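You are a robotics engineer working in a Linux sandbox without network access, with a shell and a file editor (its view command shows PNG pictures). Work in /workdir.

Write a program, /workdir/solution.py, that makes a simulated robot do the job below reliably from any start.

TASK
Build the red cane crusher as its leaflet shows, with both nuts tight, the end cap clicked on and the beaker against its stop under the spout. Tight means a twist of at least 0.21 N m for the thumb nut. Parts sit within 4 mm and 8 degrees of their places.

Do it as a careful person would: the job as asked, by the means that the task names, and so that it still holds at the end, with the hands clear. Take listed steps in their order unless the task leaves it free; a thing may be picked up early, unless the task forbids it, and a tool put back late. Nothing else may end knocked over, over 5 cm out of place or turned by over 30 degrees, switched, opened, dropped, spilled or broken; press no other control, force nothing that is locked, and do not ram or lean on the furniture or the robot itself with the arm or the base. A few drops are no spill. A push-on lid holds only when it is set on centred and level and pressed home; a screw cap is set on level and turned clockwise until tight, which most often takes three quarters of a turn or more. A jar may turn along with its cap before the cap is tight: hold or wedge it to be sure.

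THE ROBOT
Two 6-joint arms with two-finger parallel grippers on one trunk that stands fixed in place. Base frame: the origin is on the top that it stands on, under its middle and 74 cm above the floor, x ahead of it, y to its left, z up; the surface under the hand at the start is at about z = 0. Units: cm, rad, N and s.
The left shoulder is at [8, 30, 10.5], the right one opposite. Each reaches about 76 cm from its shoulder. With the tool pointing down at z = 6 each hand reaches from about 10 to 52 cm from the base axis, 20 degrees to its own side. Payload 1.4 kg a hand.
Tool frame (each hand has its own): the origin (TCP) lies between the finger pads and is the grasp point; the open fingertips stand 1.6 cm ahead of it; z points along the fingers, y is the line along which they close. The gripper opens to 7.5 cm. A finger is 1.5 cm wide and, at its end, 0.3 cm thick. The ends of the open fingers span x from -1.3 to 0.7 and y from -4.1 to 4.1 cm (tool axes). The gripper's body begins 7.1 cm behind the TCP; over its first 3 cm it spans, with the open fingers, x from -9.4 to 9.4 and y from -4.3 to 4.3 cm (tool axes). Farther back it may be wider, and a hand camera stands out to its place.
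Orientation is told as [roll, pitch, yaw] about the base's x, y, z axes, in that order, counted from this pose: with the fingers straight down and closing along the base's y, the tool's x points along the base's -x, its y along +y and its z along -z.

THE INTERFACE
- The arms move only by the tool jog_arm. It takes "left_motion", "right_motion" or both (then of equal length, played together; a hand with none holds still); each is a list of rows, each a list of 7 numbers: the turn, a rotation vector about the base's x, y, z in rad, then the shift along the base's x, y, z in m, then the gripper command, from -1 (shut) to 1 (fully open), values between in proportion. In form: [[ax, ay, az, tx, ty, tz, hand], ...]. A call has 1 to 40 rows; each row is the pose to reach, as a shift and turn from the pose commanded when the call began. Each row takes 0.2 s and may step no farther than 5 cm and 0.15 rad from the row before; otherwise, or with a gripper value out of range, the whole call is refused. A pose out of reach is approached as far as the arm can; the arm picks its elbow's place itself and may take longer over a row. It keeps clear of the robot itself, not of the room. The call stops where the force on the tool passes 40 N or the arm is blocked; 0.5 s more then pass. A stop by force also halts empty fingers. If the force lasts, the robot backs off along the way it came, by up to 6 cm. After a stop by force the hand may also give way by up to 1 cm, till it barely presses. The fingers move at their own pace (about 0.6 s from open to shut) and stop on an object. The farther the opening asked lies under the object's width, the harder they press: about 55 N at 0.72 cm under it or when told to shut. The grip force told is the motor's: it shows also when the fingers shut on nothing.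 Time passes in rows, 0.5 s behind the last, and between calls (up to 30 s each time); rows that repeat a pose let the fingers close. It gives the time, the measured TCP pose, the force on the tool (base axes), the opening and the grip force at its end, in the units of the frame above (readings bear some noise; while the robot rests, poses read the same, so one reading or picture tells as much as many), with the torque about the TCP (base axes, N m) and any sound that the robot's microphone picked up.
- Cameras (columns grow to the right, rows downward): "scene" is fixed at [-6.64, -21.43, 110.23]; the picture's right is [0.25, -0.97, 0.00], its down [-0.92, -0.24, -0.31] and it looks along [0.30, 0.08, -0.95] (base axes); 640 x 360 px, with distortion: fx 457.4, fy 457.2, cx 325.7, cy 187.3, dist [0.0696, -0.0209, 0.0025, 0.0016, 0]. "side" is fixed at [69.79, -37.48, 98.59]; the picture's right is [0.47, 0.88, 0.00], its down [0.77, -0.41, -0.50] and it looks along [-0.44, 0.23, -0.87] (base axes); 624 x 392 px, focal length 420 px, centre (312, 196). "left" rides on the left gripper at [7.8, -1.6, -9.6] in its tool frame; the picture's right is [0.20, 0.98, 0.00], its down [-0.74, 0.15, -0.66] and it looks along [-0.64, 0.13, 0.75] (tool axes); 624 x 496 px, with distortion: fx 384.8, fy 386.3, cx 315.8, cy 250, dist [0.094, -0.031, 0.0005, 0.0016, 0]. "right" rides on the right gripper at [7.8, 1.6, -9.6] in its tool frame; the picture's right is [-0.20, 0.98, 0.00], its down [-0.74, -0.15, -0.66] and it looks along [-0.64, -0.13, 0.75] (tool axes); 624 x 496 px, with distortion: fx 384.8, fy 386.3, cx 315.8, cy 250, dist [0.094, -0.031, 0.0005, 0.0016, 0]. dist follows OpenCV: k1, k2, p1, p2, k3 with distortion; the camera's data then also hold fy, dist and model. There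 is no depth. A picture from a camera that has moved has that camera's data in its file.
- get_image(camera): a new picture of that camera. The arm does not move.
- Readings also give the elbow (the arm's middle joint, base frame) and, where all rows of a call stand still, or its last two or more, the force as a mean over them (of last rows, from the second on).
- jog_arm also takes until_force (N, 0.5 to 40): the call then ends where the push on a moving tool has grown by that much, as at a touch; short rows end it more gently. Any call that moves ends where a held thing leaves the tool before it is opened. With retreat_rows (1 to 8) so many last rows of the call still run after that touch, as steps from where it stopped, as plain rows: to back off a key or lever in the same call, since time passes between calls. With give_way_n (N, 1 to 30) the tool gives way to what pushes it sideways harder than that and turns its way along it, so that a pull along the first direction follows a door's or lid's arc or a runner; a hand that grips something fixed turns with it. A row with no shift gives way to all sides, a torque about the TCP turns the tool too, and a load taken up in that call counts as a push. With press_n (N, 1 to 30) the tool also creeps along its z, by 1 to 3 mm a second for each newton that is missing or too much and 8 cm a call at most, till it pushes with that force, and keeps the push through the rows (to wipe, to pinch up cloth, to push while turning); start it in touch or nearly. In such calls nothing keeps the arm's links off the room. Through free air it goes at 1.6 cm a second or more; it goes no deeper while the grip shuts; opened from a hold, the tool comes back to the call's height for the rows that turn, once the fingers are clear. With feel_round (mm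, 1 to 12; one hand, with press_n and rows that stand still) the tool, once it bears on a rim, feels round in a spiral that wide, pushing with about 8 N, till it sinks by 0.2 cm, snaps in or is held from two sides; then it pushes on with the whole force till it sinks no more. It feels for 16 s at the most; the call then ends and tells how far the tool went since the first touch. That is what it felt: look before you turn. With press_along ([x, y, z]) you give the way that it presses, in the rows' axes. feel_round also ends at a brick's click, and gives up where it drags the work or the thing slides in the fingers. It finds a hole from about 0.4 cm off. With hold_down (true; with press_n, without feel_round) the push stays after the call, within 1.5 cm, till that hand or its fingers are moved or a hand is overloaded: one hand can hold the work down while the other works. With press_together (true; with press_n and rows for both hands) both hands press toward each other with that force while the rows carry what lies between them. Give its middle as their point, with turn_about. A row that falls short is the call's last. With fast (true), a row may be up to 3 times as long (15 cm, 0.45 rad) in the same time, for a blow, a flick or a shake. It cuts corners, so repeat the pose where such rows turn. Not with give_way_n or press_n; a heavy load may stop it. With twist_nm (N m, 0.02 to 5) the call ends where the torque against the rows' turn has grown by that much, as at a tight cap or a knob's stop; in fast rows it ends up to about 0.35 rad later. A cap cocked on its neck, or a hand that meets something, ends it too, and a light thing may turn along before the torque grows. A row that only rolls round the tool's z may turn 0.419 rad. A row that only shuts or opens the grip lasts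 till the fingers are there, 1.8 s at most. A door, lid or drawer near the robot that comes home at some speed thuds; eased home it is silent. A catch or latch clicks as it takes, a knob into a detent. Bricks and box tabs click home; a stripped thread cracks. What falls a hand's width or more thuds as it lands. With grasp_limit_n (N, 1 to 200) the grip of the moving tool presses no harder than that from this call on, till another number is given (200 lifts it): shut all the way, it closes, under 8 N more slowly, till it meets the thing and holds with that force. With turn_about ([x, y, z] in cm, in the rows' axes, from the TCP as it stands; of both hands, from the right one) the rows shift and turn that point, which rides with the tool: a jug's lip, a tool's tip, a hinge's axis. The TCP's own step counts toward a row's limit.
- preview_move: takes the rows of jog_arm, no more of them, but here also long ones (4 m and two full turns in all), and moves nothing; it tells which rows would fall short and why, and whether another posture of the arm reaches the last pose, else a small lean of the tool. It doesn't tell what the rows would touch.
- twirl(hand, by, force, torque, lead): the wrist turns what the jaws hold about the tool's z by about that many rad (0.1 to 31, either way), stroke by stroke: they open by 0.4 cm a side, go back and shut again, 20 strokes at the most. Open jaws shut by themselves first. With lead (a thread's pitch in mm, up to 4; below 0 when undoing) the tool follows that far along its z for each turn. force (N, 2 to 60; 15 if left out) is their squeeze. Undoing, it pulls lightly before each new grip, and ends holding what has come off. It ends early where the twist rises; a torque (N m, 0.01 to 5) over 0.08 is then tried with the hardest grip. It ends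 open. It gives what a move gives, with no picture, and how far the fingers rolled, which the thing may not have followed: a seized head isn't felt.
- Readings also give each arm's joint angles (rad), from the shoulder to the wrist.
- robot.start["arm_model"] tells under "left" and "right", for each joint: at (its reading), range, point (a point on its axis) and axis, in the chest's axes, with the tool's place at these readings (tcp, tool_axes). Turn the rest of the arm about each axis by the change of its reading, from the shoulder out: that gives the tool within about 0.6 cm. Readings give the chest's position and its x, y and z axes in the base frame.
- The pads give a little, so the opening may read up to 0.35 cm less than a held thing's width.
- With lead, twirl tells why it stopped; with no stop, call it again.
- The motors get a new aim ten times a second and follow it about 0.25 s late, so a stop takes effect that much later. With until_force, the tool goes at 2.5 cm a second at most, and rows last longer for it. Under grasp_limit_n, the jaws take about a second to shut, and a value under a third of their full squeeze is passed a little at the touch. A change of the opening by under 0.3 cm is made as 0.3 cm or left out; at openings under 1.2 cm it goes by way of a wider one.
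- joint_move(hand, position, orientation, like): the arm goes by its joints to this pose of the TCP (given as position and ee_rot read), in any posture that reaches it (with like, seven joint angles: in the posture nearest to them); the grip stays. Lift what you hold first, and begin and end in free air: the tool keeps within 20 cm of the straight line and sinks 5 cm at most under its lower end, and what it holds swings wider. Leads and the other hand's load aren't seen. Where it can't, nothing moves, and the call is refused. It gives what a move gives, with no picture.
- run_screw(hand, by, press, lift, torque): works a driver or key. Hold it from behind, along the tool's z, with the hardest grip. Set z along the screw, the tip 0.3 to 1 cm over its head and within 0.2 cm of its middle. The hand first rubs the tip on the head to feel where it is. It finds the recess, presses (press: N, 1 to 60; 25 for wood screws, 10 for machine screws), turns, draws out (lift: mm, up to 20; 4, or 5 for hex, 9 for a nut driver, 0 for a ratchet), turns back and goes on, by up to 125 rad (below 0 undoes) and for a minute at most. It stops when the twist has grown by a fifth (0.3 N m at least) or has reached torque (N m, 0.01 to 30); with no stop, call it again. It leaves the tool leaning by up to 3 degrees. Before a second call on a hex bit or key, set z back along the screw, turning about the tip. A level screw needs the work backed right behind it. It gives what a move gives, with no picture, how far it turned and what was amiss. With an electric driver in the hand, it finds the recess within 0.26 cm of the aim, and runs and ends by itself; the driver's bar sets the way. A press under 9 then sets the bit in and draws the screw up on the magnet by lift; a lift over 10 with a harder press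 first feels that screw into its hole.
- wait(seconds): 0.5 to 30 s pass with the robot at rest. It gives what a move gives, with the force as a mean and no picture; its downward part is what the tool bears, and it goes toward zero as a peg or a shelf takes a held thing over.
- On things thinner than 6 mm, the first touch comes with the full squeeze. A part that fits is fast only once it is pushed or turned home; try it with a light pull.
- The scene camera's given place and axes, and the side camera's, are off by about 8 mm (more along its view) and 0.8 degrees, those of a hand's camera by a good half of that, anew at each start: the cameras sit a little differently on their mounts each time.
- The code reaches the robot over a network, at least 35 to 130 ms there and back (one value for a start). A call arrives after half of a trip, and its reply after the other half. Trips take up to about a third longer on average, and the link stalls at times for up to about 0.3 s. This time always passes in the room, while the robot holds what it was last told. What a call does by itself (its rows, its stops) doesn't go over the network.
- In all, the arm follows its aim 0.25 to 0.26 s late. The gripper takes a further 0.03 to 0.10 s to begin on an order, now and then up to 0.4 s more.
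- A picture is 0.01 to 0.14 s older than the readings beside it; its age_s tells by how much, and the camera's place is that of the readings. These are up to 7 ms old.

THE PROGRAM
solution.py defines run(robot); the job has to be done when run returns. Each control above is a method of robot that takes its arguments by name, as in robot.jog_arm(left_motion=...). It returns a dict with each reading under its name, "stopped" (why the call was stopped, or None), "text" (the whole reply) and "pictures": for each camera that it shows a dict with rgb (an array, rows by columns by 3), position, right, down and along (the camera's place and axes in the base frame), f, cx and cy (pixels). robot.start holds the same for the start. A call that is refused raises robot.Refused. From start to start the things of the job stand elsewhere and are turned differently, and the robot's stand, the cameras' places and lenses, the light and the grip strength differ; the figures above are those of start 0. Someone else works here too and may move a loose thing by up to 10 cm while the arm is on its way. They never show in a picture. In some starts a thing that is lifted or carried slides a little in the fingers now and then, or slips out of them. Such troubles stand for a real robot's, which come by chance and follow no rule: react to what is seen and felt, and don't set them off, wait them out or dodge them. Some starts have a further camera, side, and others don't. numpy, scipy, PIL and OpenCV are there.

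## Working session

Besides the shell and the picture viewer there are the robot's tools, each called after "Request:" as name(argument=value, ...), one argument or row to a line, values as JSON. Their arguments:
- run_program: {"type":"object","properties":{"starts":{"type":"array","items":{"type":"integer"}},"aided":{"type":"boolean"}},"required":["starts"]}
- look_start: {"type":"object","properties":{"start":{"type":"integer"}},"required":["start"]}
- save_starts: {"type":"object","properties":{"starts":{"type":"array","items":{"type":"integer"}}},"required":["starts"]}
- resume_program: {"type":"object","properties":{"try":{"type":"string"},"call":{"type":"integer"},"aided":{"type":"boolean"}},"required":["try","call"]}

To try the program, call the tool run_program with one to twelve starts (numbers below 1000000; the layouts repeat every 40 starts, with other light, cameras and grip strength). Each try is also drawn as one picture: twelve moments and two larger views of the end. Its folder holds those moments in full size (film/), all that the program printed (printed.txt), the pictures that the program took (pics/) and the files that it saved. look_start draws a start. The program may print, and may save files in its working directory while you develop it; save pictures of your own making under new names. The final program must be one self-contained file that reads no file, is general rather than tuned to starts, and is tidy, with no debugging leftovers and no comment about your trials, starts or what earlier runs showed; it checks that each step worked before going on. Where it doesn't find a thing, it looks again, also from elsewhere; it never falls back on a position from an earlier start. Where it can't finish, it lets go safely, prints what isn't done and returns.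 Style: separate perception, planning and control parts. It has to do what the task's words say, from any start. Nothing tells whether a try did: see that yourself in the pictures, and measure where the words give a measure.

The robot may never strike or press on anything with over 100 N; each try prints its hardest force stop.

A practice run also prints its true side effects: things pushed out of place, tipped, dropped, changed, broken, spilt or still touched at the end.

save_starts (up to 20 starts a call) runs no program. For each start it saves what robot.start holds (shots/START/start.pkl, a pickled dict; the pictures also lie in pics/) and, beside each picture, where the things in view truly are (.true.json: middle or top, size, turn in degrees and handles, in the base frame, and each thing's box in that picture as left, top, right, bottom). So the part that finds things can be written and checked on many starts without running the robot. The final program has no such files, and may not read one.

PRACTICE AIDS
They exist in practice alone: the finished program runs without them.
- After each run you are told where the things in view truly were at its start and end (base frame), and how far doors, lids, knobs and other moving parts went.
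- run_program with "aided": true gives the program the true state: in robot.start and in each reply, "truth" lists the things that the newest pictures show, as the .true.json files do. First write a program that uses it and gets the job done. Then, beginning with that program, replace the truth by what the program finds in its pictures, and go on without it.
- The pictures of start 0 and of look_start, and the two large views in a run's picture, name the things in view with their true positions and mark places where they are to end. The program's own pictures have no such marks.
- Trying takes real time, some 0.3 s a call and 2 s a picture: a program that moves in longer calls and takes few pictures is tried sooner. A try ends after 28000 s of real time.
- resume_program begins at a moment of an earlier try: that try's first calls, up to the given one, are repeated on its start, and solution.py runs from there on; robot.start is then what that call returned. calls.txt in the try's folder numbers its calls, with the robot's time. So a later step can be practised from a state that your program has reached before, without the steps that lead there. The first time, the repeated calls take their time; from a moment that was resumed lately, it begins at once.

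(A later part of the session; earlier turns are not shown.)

```bash
cd /workdir; sed -n '/def grabbing_leg/,$p' src/h_plan.py | sed -n '/    def _rests/,$p' | grep -v '^$' | awk '/^def (rests_for|topples_for|plan_views|in_short_order)/{p=1} /^def (best_pose|meeting_pose|side_views|longest_stroke|plan_leg|free_spots|standing|follows)/{p=0} !p'; sed -n '/^class Space/,/def line_is_free/p' src/h_path.py; sed -n 1,23p src/b_arm.py; sed -n '/    def room/,$p' src/b_arm.py
```

```text
    def _rests(self):
        """The part's rests on the table, each with the efforts to let it go there and to take it up again."""
        for let_go, lying in rests_for(self.scene, self.part):
            falls = not np.allclose(let_go, lying)
            put = self._merged(self.efforts(let_go, [0.1 * Z]))
            take = self._merged(self.efforts(lying, [0.1 * Z])) if falls else put
            yield (let_go, lying), put + 0.3 + 0.5 * falls + 0.3 * (lying[2, 2] < 0.99), take + 0.3
def plan_leg(arms, scene, seat):
    """The first leg of the easiest way to fill a seat."""
    legs, trouble = [], Trouble(f"no {seat.kind.name} is to be found")
    for part in sorted(scene.loose(seat.kind), key=lambda each: norm(each.middle() - scene.base.middle()) - 99 * each.frame.at[2, 2]):
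        if not any(leg.effort < 4.5 for leg in legs):
            handling = Handling(arms, scene, part)
            try:
                legs.append(handling.first_leg(seat))
            except Trouble as latest:
                trouble = latest
            if part.kind.shape.size < 3 and all(leg.effort > 20 for leg in legs):
                legs.append(handling.grabbing_leg())
    if all(np.isinf(leg.effort) for leg in legs):
        raise trouble
    return min(legs, key=lambda leg: leg.effort)
def standing(solids):
    """The solids that stand out above the boards."""
    return [solid for solid in solids if solid.at[2, 3] + solid.half @ np.abs(solid.at[2, :3]) > 1.5]
def free_spots(scene, tall, count):
    """Level places on the table with room for a hand round them, well apart from each other."""
    y = scene.base.frame.at[1, 3]
    points = Chart((12, 46), (y - 50, y + 52), 2.0).points(0.0).reshape(-1, 3)
    room = np.min([solid.distance(points + z * Z) for solid in tall for z in (1.5, 7)], 0)
    near = np.array([norm(points[:, :2] - (6, 30 * side)) for side in (1, -1)])
    merit = np.minimum(room, 11) - 0.25 * np.abs(near - 36).min(0) - 0.1 * np.maximum(near.max(0) - 50, 0)
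    spots = []
    for k in np.argsort(-merit):
        if len(spots) < count and room[k] > 3.5 and all(norm(points[k, :2] - spot[:2]) > 11 for spot in spots):
            levels = scene.levels(points[k], 3.2)
            if len(levels) == 1:
                spots.append(np.r_[points[k, :2], levels])
    return spots
def follows(kind, before, after, point):
    """The motion of a part from one pose to another, a round one's turn about its axis left out."""
    if kind.fold == 1:
        return after @ inverse(before)
    start = carry(before, point)
    return shifted(turn_about(start, rot_onto(before[:3, 2], after[:3, 2])), carry(after, point) - start)
def meeting_pose(spaces, holds, rng):
    """A part's pose in free air in which both hands can take their holds on it, and draw back from them."""
    poses = pose(rng.uniform((18, -28, 10), (42, 28, 38), (60000, 3)), Rotation.random(60000, rng).as_matrix())
    for hand, space in spaces.items():
        poses = poses[space.arm.room(space.arm.joints_for(poses @ holds[hand])) > 0.15]
    efforts, q = np.zeros(len(poses)), {}
    for hand, space in spaces.items():
        q[hand] = space.arm.joints_for(poses @ holds[hand])
        efforts += 2 * ramp(-space.clearance(q[hand]), -4, -1.5)
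        efforts += sum(posture_efforts(space, poses @ holds[hand] @ pose(-back * Z), [0 * Z]) for back in (0, 5)) / 2
    left, right = (spaces[hand].arm for hand in HANDS)
    for k in np.argsort(efforts)[:40]:
        beside = right.balls(q["right"][k], hand_balls("right", FULL_OPENING))
        if efforts[k] < 12 and Space(left, hand_balls("left", FULL_OPENING), [], beside).clearance(q["left"][k]) > 0.7:
            log("meeting", len(poses), efforts[k], poses[k][:3, 3], poses[k][:3, 2])
            return poses[k]
    raise Trouble("the hands find no place to meet")
def side_views(space, lens, worker, points, eye, screens, present, rng):
    """The postures from which an arm's camera best sees points, across the line of sight from another eye."""
    middle = points.mean(0)
    q = np.r_[[present], view_postures(space, middle[None], (14, 42), rng, 150)]
    merits = []
    for posture in q:
        picture = imagined(space, lens, posture, worker)
        near = points + 1.2 * unit(picture.eye() - points)
        seen = picture.shows(near, 50, 0.1)
        seen[seen] = unhidden(near[seen], picture.eye(), screens)
        ray = picture.eye() - middle
        across = norm(np.cross(unit(ray), unit(eye - middle))) * ramp(unit(ray)[2], -0.1, 0.3)
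        merits.append(seen.mean() ** 2 * (0.2 + across) / max(norm(ray), 18))
    merits[0] *= 1.4 * (space.clearance(present)[0] > 1.5)
    log("side view", np.max(merits) * 18, int(np.argmax(merits)))
    return [q[k] for k in np.argsort(merits)[:-4:-1] if merits[k] > 0.002]
def longest_stroke(space, at):
    """The tool's poses, in clockwise order, of the longest turn that an arm can give a nut; and its effort."""
    holds, possible = holds_for(NUT, NUT.grips[0])
    turns, best = spin(-np.arange(48) * np.pi / 24), (np.inf, None)
    for hold in holds[possible[:, 0] & (np.abs(LEANS) < 1.1), 0]:
        tools = at @ turns @ hold
        efforts = np.tile(posture_efforts(space, tools, [0 * Z, 0.4 * Z]), 2)
        for count in range(3, 18):
            sums = np.convolve(efforts, np.ones(count), "valid")[:48] / count + 25 / count
            if sums.min() < best[0]:
                best = sums.min(), tools[(sums.argmin() + np.arange(count)) % 48]
    return best
def best_pose(arm, solids, in_tool, opening, poses, shifts):
    """The one of a held part's poses that the arm takes with the least effort, also when shifted from there."""
    space = Space(arm, hand_balls(arm.hand, min(opening + 0.6, FULL_OPENING)), solids)
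    for short in (0.0, 0.15, 0.3):
        efforts = posture_efforts(space, poses @ inverse(in_tool), [shifts[0] + short * unit(shifts[-1]), *shifts[1:]])
        if np.isfinite(efforts).any():
            return poses[efforts.argmin()]
    raise Trouble(f"the {arm.hand} hand cannot bring the part there as it holds it")
class Space:
    """What one arm, with the balls that ride on its tool, has to keep clear of."""

    def __init__(self, arm, riding, solids, other_arm=(np.full((1, 3), 999.0), np.ones(1)), floor=0.0):
        self.arm, self.riding, self.other_arm, self.floor = arm, riding, other_arm, floor
        solids = list(solids) + TRUNK
        self.at, self.half = np.array([s.at for s in solids]), np.array([s.half for s in solids])
        self.round = np.array([s.round for s in solids])
        self.is_trunk = np.arange(len(solids)) >= len(solids) - len(TRUNK)
        cells = np.unique(np.floor(riding[:, :3] / 7 + 0.5), axis=0, return_inverse=True)[1].ravel()
        ends = len(riding) + np.cumsum([0] + [len(LINK_BALLS[link]) for link in (3, 2, 1)])
        self.groups = [np.flatnonzero(cells == k) for k in range(cells.max() + 1)]
        self.groups += [np.arange(a, b) for a, b in zip(ends, ends[1:])]

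    def _distances(self, points, which):
        p = np.abs((points - self.at[which, None, :3, 3]) @ self.at[which, :3, :3])
        is_round = self.round[which, None]
        d = np.stack([np.where(is_round, np.hypot(p[..., 0], p[..., 1]), p[..., 0]),
                      np.where(is_round, -99, p[..., 1]), p[..., 2]], -1) - self.half[which, None]
        return norm(np.maximum(d, 0)) + np.minimum(d.max(-1), 0)

    def clearance(self, q, enough=4.0, slope=0.0):
        """The least gap in each posture, told up to `enough`. The robot's own parts count as larger than they are.
        With a slope, gaps count the less the farther from the fingertips they lie."""
        q = np.atleast_2d(q)
        gap = np.full(len(q), -9.0)
        valid = self.arm.room(q) > 0
        if valid.any():
            gap[valid] = np.concatenate([self._gaps(part, enough, slope)
                                         for part in np.array_split(q[valid], valid.sum() // 300 + 1)])
        return gap

    def _gaps(self, q, enough, slope):
        points, radii = self.arm.balls(q, self.riding)
        far = np.r_[norm(self.riding[:, :3]), np.full(len(radii) - len(self.riding), 30.0)]
        radii = radii + slope * np.maximum(far - 2.5, 0)
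        wrist, upper = self.groups[-3], self.groups[-1]
        hand = np.arange(wrist[-1] + 1)
        gap = np.minimum(enough, (points[:, hand, 2] - radii[hand]).min(1) - self.floor)
        for group in self.groups:
            middles = points[:, group].mean(1)
            reach = (norm(points[0, group] - middles[0]) + radii[group]).max()
            pad = 1.2 * (self.is_trunk & self.round)
            near = self._distances(middles, slice(None)) - pad[:, None] < reach + gap
            which, posture = np.nonzero(near & ~(self.is_trunk & (group is upper))[:, None])
            found = self._distances(points[posture[:, None], group], which) - radii[group]
            np.minimum.at(gap, posture, found.min(1) - pad[which])
        large = np.flatnonzero(radii > 0.45)
        for mine, (others, sizes), pad in ((large[large <= wrist[-1]], (points[:, upper], radii[upper]), 1.0),
                                           (large, self.other_arm, 2.8)):
            apart = (dot(points[:, mine], points[:, mine])[..., None] + dot(others, others)[..., None, :]
                     - 2 * points[:, mine] @ np.swapaxes(others, -1, -2))
            gap = np.minimum(gap, (np.sqrt(np.maximum(apart, 0)) - radii[mine, None] - sizes).min((1, 2)) - pad)
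        ahead = dot(points[:, wrist].mean(1) - self.arm.foot()[:3, 3], heading(-self.arm.side * q[:, 0]))
        return np.where(ahead > 11.5, gap, -9.0)

    def line_is_free(self, a, b, margin):
# ======================================================================================================================
# The robot's build
# ======================================================================================================================

SIDE = {"left": 1, "right": -1}
OTHER = {"left": "right", "right": "left"}
JOINT_LOW = np.array([-2.2, -1.3, 0.5, -1.52, 0.3, -2.04])
JOINT_HIGH = np.array([2.0, 2.0, 3.0, 1.52, 2.84, 2.04])
LINK_STEPS = np.array([[2, 0, 0], [0, 0, 26.41], [-6, 0, 24.5], [0, 0, 7.4], [0, 0, 0], [4.4, 0, 16.63]])
LINK_MASSES = ((1, (0, 0, 13), 1.5), (2, (-3, 0, 12), 1.0), (3, (0, 0, 3.7), 0.45), (5, (0, 0, 6), 1.15))
TOOL_DOWN = np.diag([-1.0, 1.0, -1.0])
FULL_OPENING = 7.5
FINGER_TIP = 1.62
FINGER_EDGE = 0.8
# The finger, level by level along the tool's z: z, x of its slanted side, thickness.
FINGER = np.array([[-7.0, -9.3, 2.4], [-5.4, -9.3, 2.3], [-4.8, -7.5, 2.1], [-4.0, -5.8, 1.85], [-3.0, -4.5, 1.5],
                   [-1.0, -2.6, 0.75], [0.0, -1.7, 0.55], [FINGER_TIP, -0.35, 0.22]])
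FOOT_PLATES = [block((2.3, 9.7), (20 * side, 40 * side), (-1, 0.4)) for side in (1, -1)]
TRUNK = FOOT_PLATES + [tube(4.2, -1, 8, at=(6, 30)), tube(4.2, -1, 8, at=(6, -30)), tube(5.3, -1, 8.5),
                       rod((1, 0, 7), (-15, 0, 53), 2.2), tube(10, 52, 74, at=(-12, 0)),
                       block((-8, 4.5), (-23, 23), (-1, 12))]


    def room(self, q):
        """How far true postures are from the joints' ends and from the stretched elbow and wrist."""
        read = q - self.values[:6]
        return np.nan_to_num(np.minimum(read - JOINT_LOW, JOINT_HIGH - read).min(-1), nan=-1.0)

    def camera(self, read):
        """The camera's pose for read joints, and its step for a change of each of the values."""
        true, foot = self.true_joints(read), self.foot()
        tool = self.tool(true)
        camera = tool @ self.mount()
        rates, by_foot = self.jacobian(true, camera[:3, 3]), np.eye(6)
        by_foot[3:, :3] = -skew(camera[:3, 3] - foot[:3, 3])
        return camera, np.c_[rates, rates * self.torques(read), np.kron(np.eye(2), tool[:3, :3]), by_foot]

    def balls(self, q, riding):
        """Middles and radii of balls that fill the arm, with the balls that ride on the tool first."""
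        frames = self.frames(q)
        groups = [(6, riding)] + [(link, LINK_BALLS[link]) for link in (3, 2, 1)]
        return (np.concatenate([carry(frames[..., link, :, :], balls[:, :3]) for link, balls in groups], -2),
                np.concatenate([balls[:, 3] for _, balls in groups]))


def _finger_balls():
    balls, z = [], FINGER_TIP - 0.11
    while z > -6.5:
        back, thickness = (np.interp(z, FINGER[:, 0], FINGER[:, k]) for k in (1, 2))
        radius, pitch = thickness / 2, max(0.4, thickness * 0.75)
        first, last = back + 1.2 * radius, FINGER_EDGE - radius
        balls += [(x, radius, z, radius) for x in np.linspace(first, last, int(np.ceil((last - first) / pitch)) + 1)]
        z -= pitch
    return np.array(balls)


def _row_of_balls(a, b, radius, count):
    return np.c_[np.linspace(a, b, count), np.full(count, radius)]


FINGER_BALLS = _finger_balls()
PALM_BALLS = np.c_[lattice(np.linspace(-8.2, -0.4, 5), np.linspace(-3.2, 3.2, 4), [-7.2]), np.full(20, 1.4)]
LINK_BALLS = {1: np.r_[_row_of_balls((0, 0, 0), (0, 0, 22), 3.6, 6), [[0, 0, 26.4, 4.8]]],
              2: np.r_[[[-5.5, 0, 3, 4.6]], _row_of_balls((-6, 0, 8), (-6, 0, 20), 3.4, 4), [[-6, 0, 24.5, 4.6]]],
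              3: np.array([[-5.5, 0, 7.0, 3.5], [-8.0, 0, 7.4, 3.5]])}


def hand_balls(hand, opening):
    """Balls (x, y, z, radius) that fill the fingers, the gripper's body and the camera, in the tool frame."""
    finger = FINGER_BALLS + [0, opening / 2, 0, 0]
    across = -SIDE[hand] * 1.8
    return np.r_[finger, finger * [1, -1, 1, 1], PALM_BALLS, _row_of_balls((-4.4, 0, -10), (-4.4, 0, -17), 3.3, 4),
                 [[-8, 0, -9.3, 1.7]], _row_of_balls((0, 0.2 * across, -12), (7, across, -11), 0.9, 6),
                 [[9.0, across, -10.7, 2.0]]]
```

```bash
cd /workdir; python3 dev/pics.py 027_start12 1289 1290 1296 1311 -s 0.75 -c 4; grep -ah "would meet" runs/02[4-7]_start*/log.txt | sed 's/.*would meet/would meet/; s/;.*//' | sort | uniq -c; grep -ac "would meet the robot" runs/02[4-7]_start*/log.txt | grep -v ":0"; grep -ac "would meet the other" runs/02[4-7]_start*/log.txt | grep -v ":0"
```

```text
     20 would meet the other arm
      9 would meet the robot's body
runs/026_start2/log.txt:6
runs/027_start0/log.txt:1
runs/027_start31/log.txt:2
runs/027_start0/log.txt:1
runs/027_start12/log.txt:14
runs/027_start29/log.txt:1
runs/027_start31/log.txt:4
```

View /workdir/tmp/a.png

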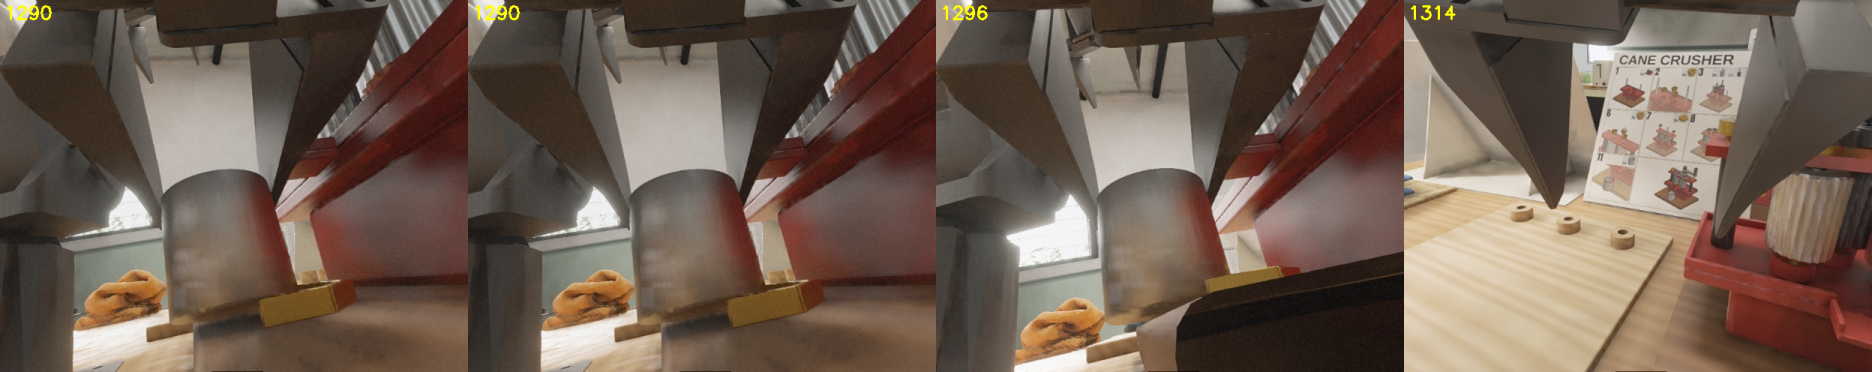

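```bash
cd /workdir; for s in 0 29 31; do python3 dev/ctx.py 027_start$s "would meet" 2 0 | grep -v "^--" | sed "s/jog_arm.*approached as far as the arm can', //" | cut -c1-130; echo; done;  python3 dev/ctx.py 027_start31 "TROUBLE the bush does not go" 50 6 | grep -v "^hold" | awk 'NR<14 || NR>20';  python3 dev/ctx.py 027_start20 "TROUBLE the top" 24 1;  python3 dev/ctx.py 027_start20 "TROUBLE the thumb" 16 1
```

```text
hold 0.77 [0.09 0.25 -0.05 -0. 0.04 -0.03]
 ! 338 'row 1 (row 1: the arm would meet the other arm; short by 2.3 cm and 0.0
inspect [18.18 -10.4 2.5] 30 3 long roll 3.6 0.67
inspect [51.84 35.47 2.5] 33 4 short roll 22.22 0.44
 ! 926 "row 12 (row 12: the arm would meet the robot's body; short by 0.4 cm an

LEG 12 thumb nut left [15.25 -28.62 1.23] -45.0 (0, 0, 1.0) False 4.99
 ! 483 'row 14 (row 14: the arm would meet the other arm; short by 0.5 cm and 0.

LEG 11 bush right [16.37 29.48 1.11] -67.5 (0, 0, 1.4) False 11.81
 ! 530 'row 15 (row 15: the arm would meet the other arm; short by 0.5 cm and 0
LEG 11 bush right [16.37 29.48 1.11] 90.0 (0, 0, 1.4) True 14.21
sighted bush [-0.16 -0.07 0.02] 0.47
 ! 543 'row 4 (row 4: the arm would meet the other arm; short by 1.0 cm and 0.0
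LEG 11 bush right [16.2 29.41 1.13] -60.0 (0, 0, 1.4) False 14.07
 ! 553 'row 15 (row 15: the arm would meet the other arm; short by 0.5 cm and 0
LEG 13 thumb nut left [17.07 -25.63 1.21] 52.5 (0, 0, 1.0) False 3.48
sighted thumb nut [0.03 0.16 0.02] 0.8
 ! 785 'row 3 (row 3: the arm would meet the other arm; short by 0.7 cm and 0.0 
LEG 18 end cap right [13.53 -39.54 0.98] 142.5 (0, 0, 0.75) True 9.96
 ! 1056 "row 2 (row 2: the arm would meet the robot's body; short by 0.5 cm and
LEG 18 end cap right [11.07 -45.61 0.98] -135.0 (0, 0, 0.75) True 10.2
sighted end cap [0.27 -0.06 0.12] 0.72
 ! 1091 "row 3 (row 3: the arm would meet the robot's body; short by 0.9 cm and

VERIFY top plate 0.96 444.33 [-0.03 0.06 0.08] [0.17 -0.04] -0.06
== checkpoint 440 s09 t=939 cpu=192
LEG 9 bush left [24.72 35.48 2.04] 37.5 (0, 0, 1.4) False 3.33
sighted bush [0.12 -0.07 0.04] 0.81
sighted bush [0.09 -0.02 0.07] 0.78
at grasp [0.01 -0.02 -0.05]
closed bush -0.15 48.7
off [-0.1 -0.13 8.49] tilt [0.2 -0.25] yaw -26.82
peck 6.7 6.67 [0.26 -0.67 0.] [0.5, 0.2, 1.2] 2.35
peck 6.7 6.81 [0.15 -0.47 0.] [-0.5, -0.7, 7.5] 2.35
off [0.14 -0.22 6.88] tilt [-0.61 2.64] yaw -26.62
peck 6.7 6.88 [0.1 -0.11 0.] [0.2, 0.9, 7.5] 2.35
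peck 6.7 6.9 [-0.01 -0.07 0.] [0.5, 0.6, 7.6] 2.34
peck 6.7 6.88 [-0.05 -0.02 0.] [-0.4, 1.9, 10.2] 2.34
peck 6.7 6.87 [-0.07 -0.04 0.] [-0.1, 1.8, 9.4] 2.34
off [0.02 0.04 6.9] tilt [-0.59 3.33] yaw -28.24
peck 6.7 6.91 [0.07 -0.02 0.] [-0.6, 1.7, 10.3] 2.34
peck 6.7 6.92 [-0.01 -0.01 0.] [0.5, 0.8, 9.4] 2.34
 in fitting: the bush does not go in
TROUBLE the bush does not go in
--
peck 6.4 5.74 [-0.1 0.11 -0.] [2.4, 1.7, -1.0] 5.96
slide 3.94 3.95 [-0.26 -0.04 -0.] [1.0, 1.3, -0.5]
slide 3.8 3.72 [-0.19 0.02 -0.] [1.8, 2.8, -0.4]
hold 0.82 [0.01 0.01 0.04 0. -0.01 0.]
off [0.09 0.16 3.67] tilt [0.17 -0.49] yaw 0.11
peck 3.3 2.47 [-0.02 -0.07 -0.] [0.2, 1.5, -0.1] 5.96
slide 2.8 2.67 [0.09 -0.13 0.] [-3.1, 0.1, -4.6]
hold 0.8 [0.07 0.01 -0.06 0. 0. 0.]
off [-0.09 -0.05 2.65] tilt [0.27 0.1] yaw -0.23
peck 2.3 1.59 [-0.08 -0.06 -0.] [1.4, 2.7, 0.3] 5.96
slide -0.21 0.58 [-0.11 0.21 -0.] [-1.8, -6.1, 14.9]
slide -0.25 0.57 [-0.12 0.21 -0.] [-1.6, -5.8, 15.0]
VERIFY top plate 0.95 474.47 [0.12 -0.04 0.81] [-0.01 -0.53] 0.11
VERIFY top plate 0.79 662.5 [0.07 -0.15 0.85] [-0.38 -0.32] -0.07
TROUBLE the top plate does not sit well
--
nut [0.02 0. 0.] 0.04
twist 0.5 0.48
== checkpoint 636 s13 t=1336 cpu=192
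LEG 13 thumb nut right [15.87 -35.28 1.16] -27.61 [0. 0. 0.75] False 30.35
sighted thumb nut [0.04 0.13 0.09] 0.86
sighted thumb nut [0.02 -0.03 0.02] 0.84
at grasp [0.16 0.2 -0.14]
closed thumb nut -1.92 52.0
hold 0.12 [0.04 0.32 -0.01 -0.05 0.01 -0.03]
put [-0.04 -0.24 0.27]
LEG 13 thumb nut right [34. -52.67 0.8] 30.0 (0, 0, 1.0) False 2.07
sighted thumb nut [0.12 -0.89 -0.] 0.27
TROUBLE the thumb nut is not where it was
--
```

```bash
cd /workdir; wc -l src/*.py; cat mk.sh
```

```text
   207 src/a_geom.py
   156 src/b_arm.py
   250 src/c_shape.py
   294 src/d_sight.py
   147 src/e_calib.py
   457 src/f_find.py
   126 src/g_track.py
   224 src/h_path.py
   350 src/h_plan.py
   122 src/i_drive.py
   132 src/j_hands.py
   165 src/j_scout.py
   345 src/k_work.py
   134 src/l_build.py
  3109 total
#!/bin/bash
# mk.sh FILE : dev build; the sources, the dev driver and FILE in one file
cd /workdir
(echo "import os;os.environ['OMP_NUM_THREADS']='1';os.environ['OPENBLAS_NUM_THREADS']='1'"; cat src/*.py; echo; cat dev/devrun.py; echo "log=devlog;cv2.setNumThreads(1);np.set_printoptions(precision=2,suppress=True,linewidth=200)"; cat $1) > solution.py
python3 -m py_compile solution.py
```

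```bash
cd /workdir; cat src/l_build.py
```

```text
# ======================================================================================================================
# Control: the job
# ======================================================================================================================

class Builder(Worker):
    """Works through the leaflet's steps, checks each, and sets right what goes wrong."""

    def __init__(self, robot):
        super().__init__(robot)
        self.done, self.leg, self.misses = 0, None, 0

    def build(self):
        self.survey()
        for seat in SEATS:
            self.persist(seat)
            self.done += 1

    def persist(self, seat, tries=15):
        for left in reversed(range(tries)):
            try:
                self.fill(seat)
                if seat.kind is NUT:
                    Screwing(self, self.scene.fitted(seat)).tighten()
                if seat.kind is CAP:
                    self.align_crank()
                break
            except Trouble as trouble:
                log("TROUBLE", trouble)
                if not left:
                    raise
                self.recover()
        for arm in self.arms.values():
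            arm.failed_in.clear()

    def fill(self, seat):
        """Gets a part into a seat, by way of the table where no one hold will do."""
        for _ in range(7):
            if self.scene.fitted(seat):
                return
            if not self.held:
                leg = self.choose_leg(seat)
                log("LEG", SEATS.index(seat), leg.part.kind.name, leg.hand, leg.part.middle(), np.arctan2(-leg.hold[2, 0], -leg.hold[2, 2]) / DEG, leg.grip.point, leg.rest is not None, leg.effort)
                self.leg, self.misses = leg, 0
                self.pick(leg)
            (hand, part), = self.held.items()
            if self.misses % 3 == 2 or self.leg.grip.slack:
                self.put_aside(hand)
            elif self.leg.rest:
                self.put(hand, [self.leg.rest])
            elif self.leg.then:
                log("PASS", self.leg.then.hand, self.leg.then.grip.point, np.arctan2(-self.leg.then.hold[2, 0], -self.leg.then.hold[2, 2]) / DEG)
                self.hand_over(self.leg.then)
                self.leg, self.misses = self.leg.then, 0
            else:
                Fitting(self, hand, seat).insert()
                self.confirm(part)
        raise Trouble(f"the {seat.kind.name} does not get to its seat")

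    def choose_leg(self, seat):
        """The first leg towards a seat. If there is none, one of the parts for it is to be looked at afresh."""
        self.retrieve(seat.kind)
        try:
            return plan_leg(self.arms, self.scene, seat)
        except Trouble:
            for part in self.scene.loose(seat.kind)[:1]:
                self.forget(part)
            raise

    def confirm(self, part):
        """Checks that a part sits in its seat. If it does not, it counts as loose or as lost."""
        scene, seat = self.scene, part.seat
        at = find_in_seat(scene, part, [self.drive.picture(hand) for hand in HANDS])
        if at is None or not sits_well(seat, at):
            self.check_base()
            part.sit(seat, scene.base)
            at = find_in_seat(scene, part, self.view(part, (17, 28), 3))
        if at is None:
            self.forget(part)
            raise Trouble(f"the {part.kind.name} is not to be seen in its seat")
        part.loosen(scene.base.frame.at @ at)
        if not sits_well(seat, at):
            raise Trouble(f"the {part.kind.name} does not sit well")
        part.sit(seat, scene.base, 0.25)

    def align_crank(self):
        """Turns the crank back if it no longer points as the leaflet shows."""
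        scene, crank = self.scene, next(part for part in self.scene.parts if part.kind is CRANK)
        for _ in range(4):
            at, seat = find_in_seat(scene, crank, self.view(crank, (22, 34))), crank.seat
            if at is not None and abs(yaw_of(at)) < 4 * DEG:
                return
            if at is not None:
                turn = np.clip(-yaw_of(at), -0.8, 0.8)
                turns = turn_about(carry(scene.base.frame.at, seat.place), rot_about(Z, np.linspace(0, turn, 20)))
                leg = Handling(self.arms, scene, crank).turning_leg(turns[[0, 10, -1]] @ crank.frame.world())
                self.take(leg)
                try:
                    self.drive.play(leg.hand, self.arms[leg.hand].joints_for(turns @ self.drive.tool(leg.hand)))
                finally:
                    self.let_go(leg.hand).sit(seat, scene.base, 0.25)
                self.withdraw(leg.hand)
        raise Trouble("the crank does not point as the leaflet shows")

    def recover(self):
        """Takes stock after a step that failed."""
        if self.tried:
            self.arms[self.tried[0]].failed_in.append(self.tried[1])
        self.tried, self.misses, self.floor = None, self.misses + 1, 0.0
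        with contextlib.suppress(Trouble):
            for hand in HANDS:
                if hand in self.held and not self.holds(hand):
                    self.forget(self.let_go(hand))
                self.withdraw(hand)
            self.check_base()

    def leave(self):
        """Sets down what is held and takes the hands clear."""
        for hand in HANDS:
            with contextlib.suppress(Trouble):
                if hand in self.held:
                    self.put_aside(hand)
            with contextlib.suppress(Trouble):
                self.park(hand)


def run(robot):
    builder = Builder(robot)
    try:
        builder.build()
    except Trouble as trouble:
        print(f"Stopped: {trouble}. Not done:", ", ".join(seat.kind.name for seat in SEATS[builder.done:]))
    builder.leave()
```

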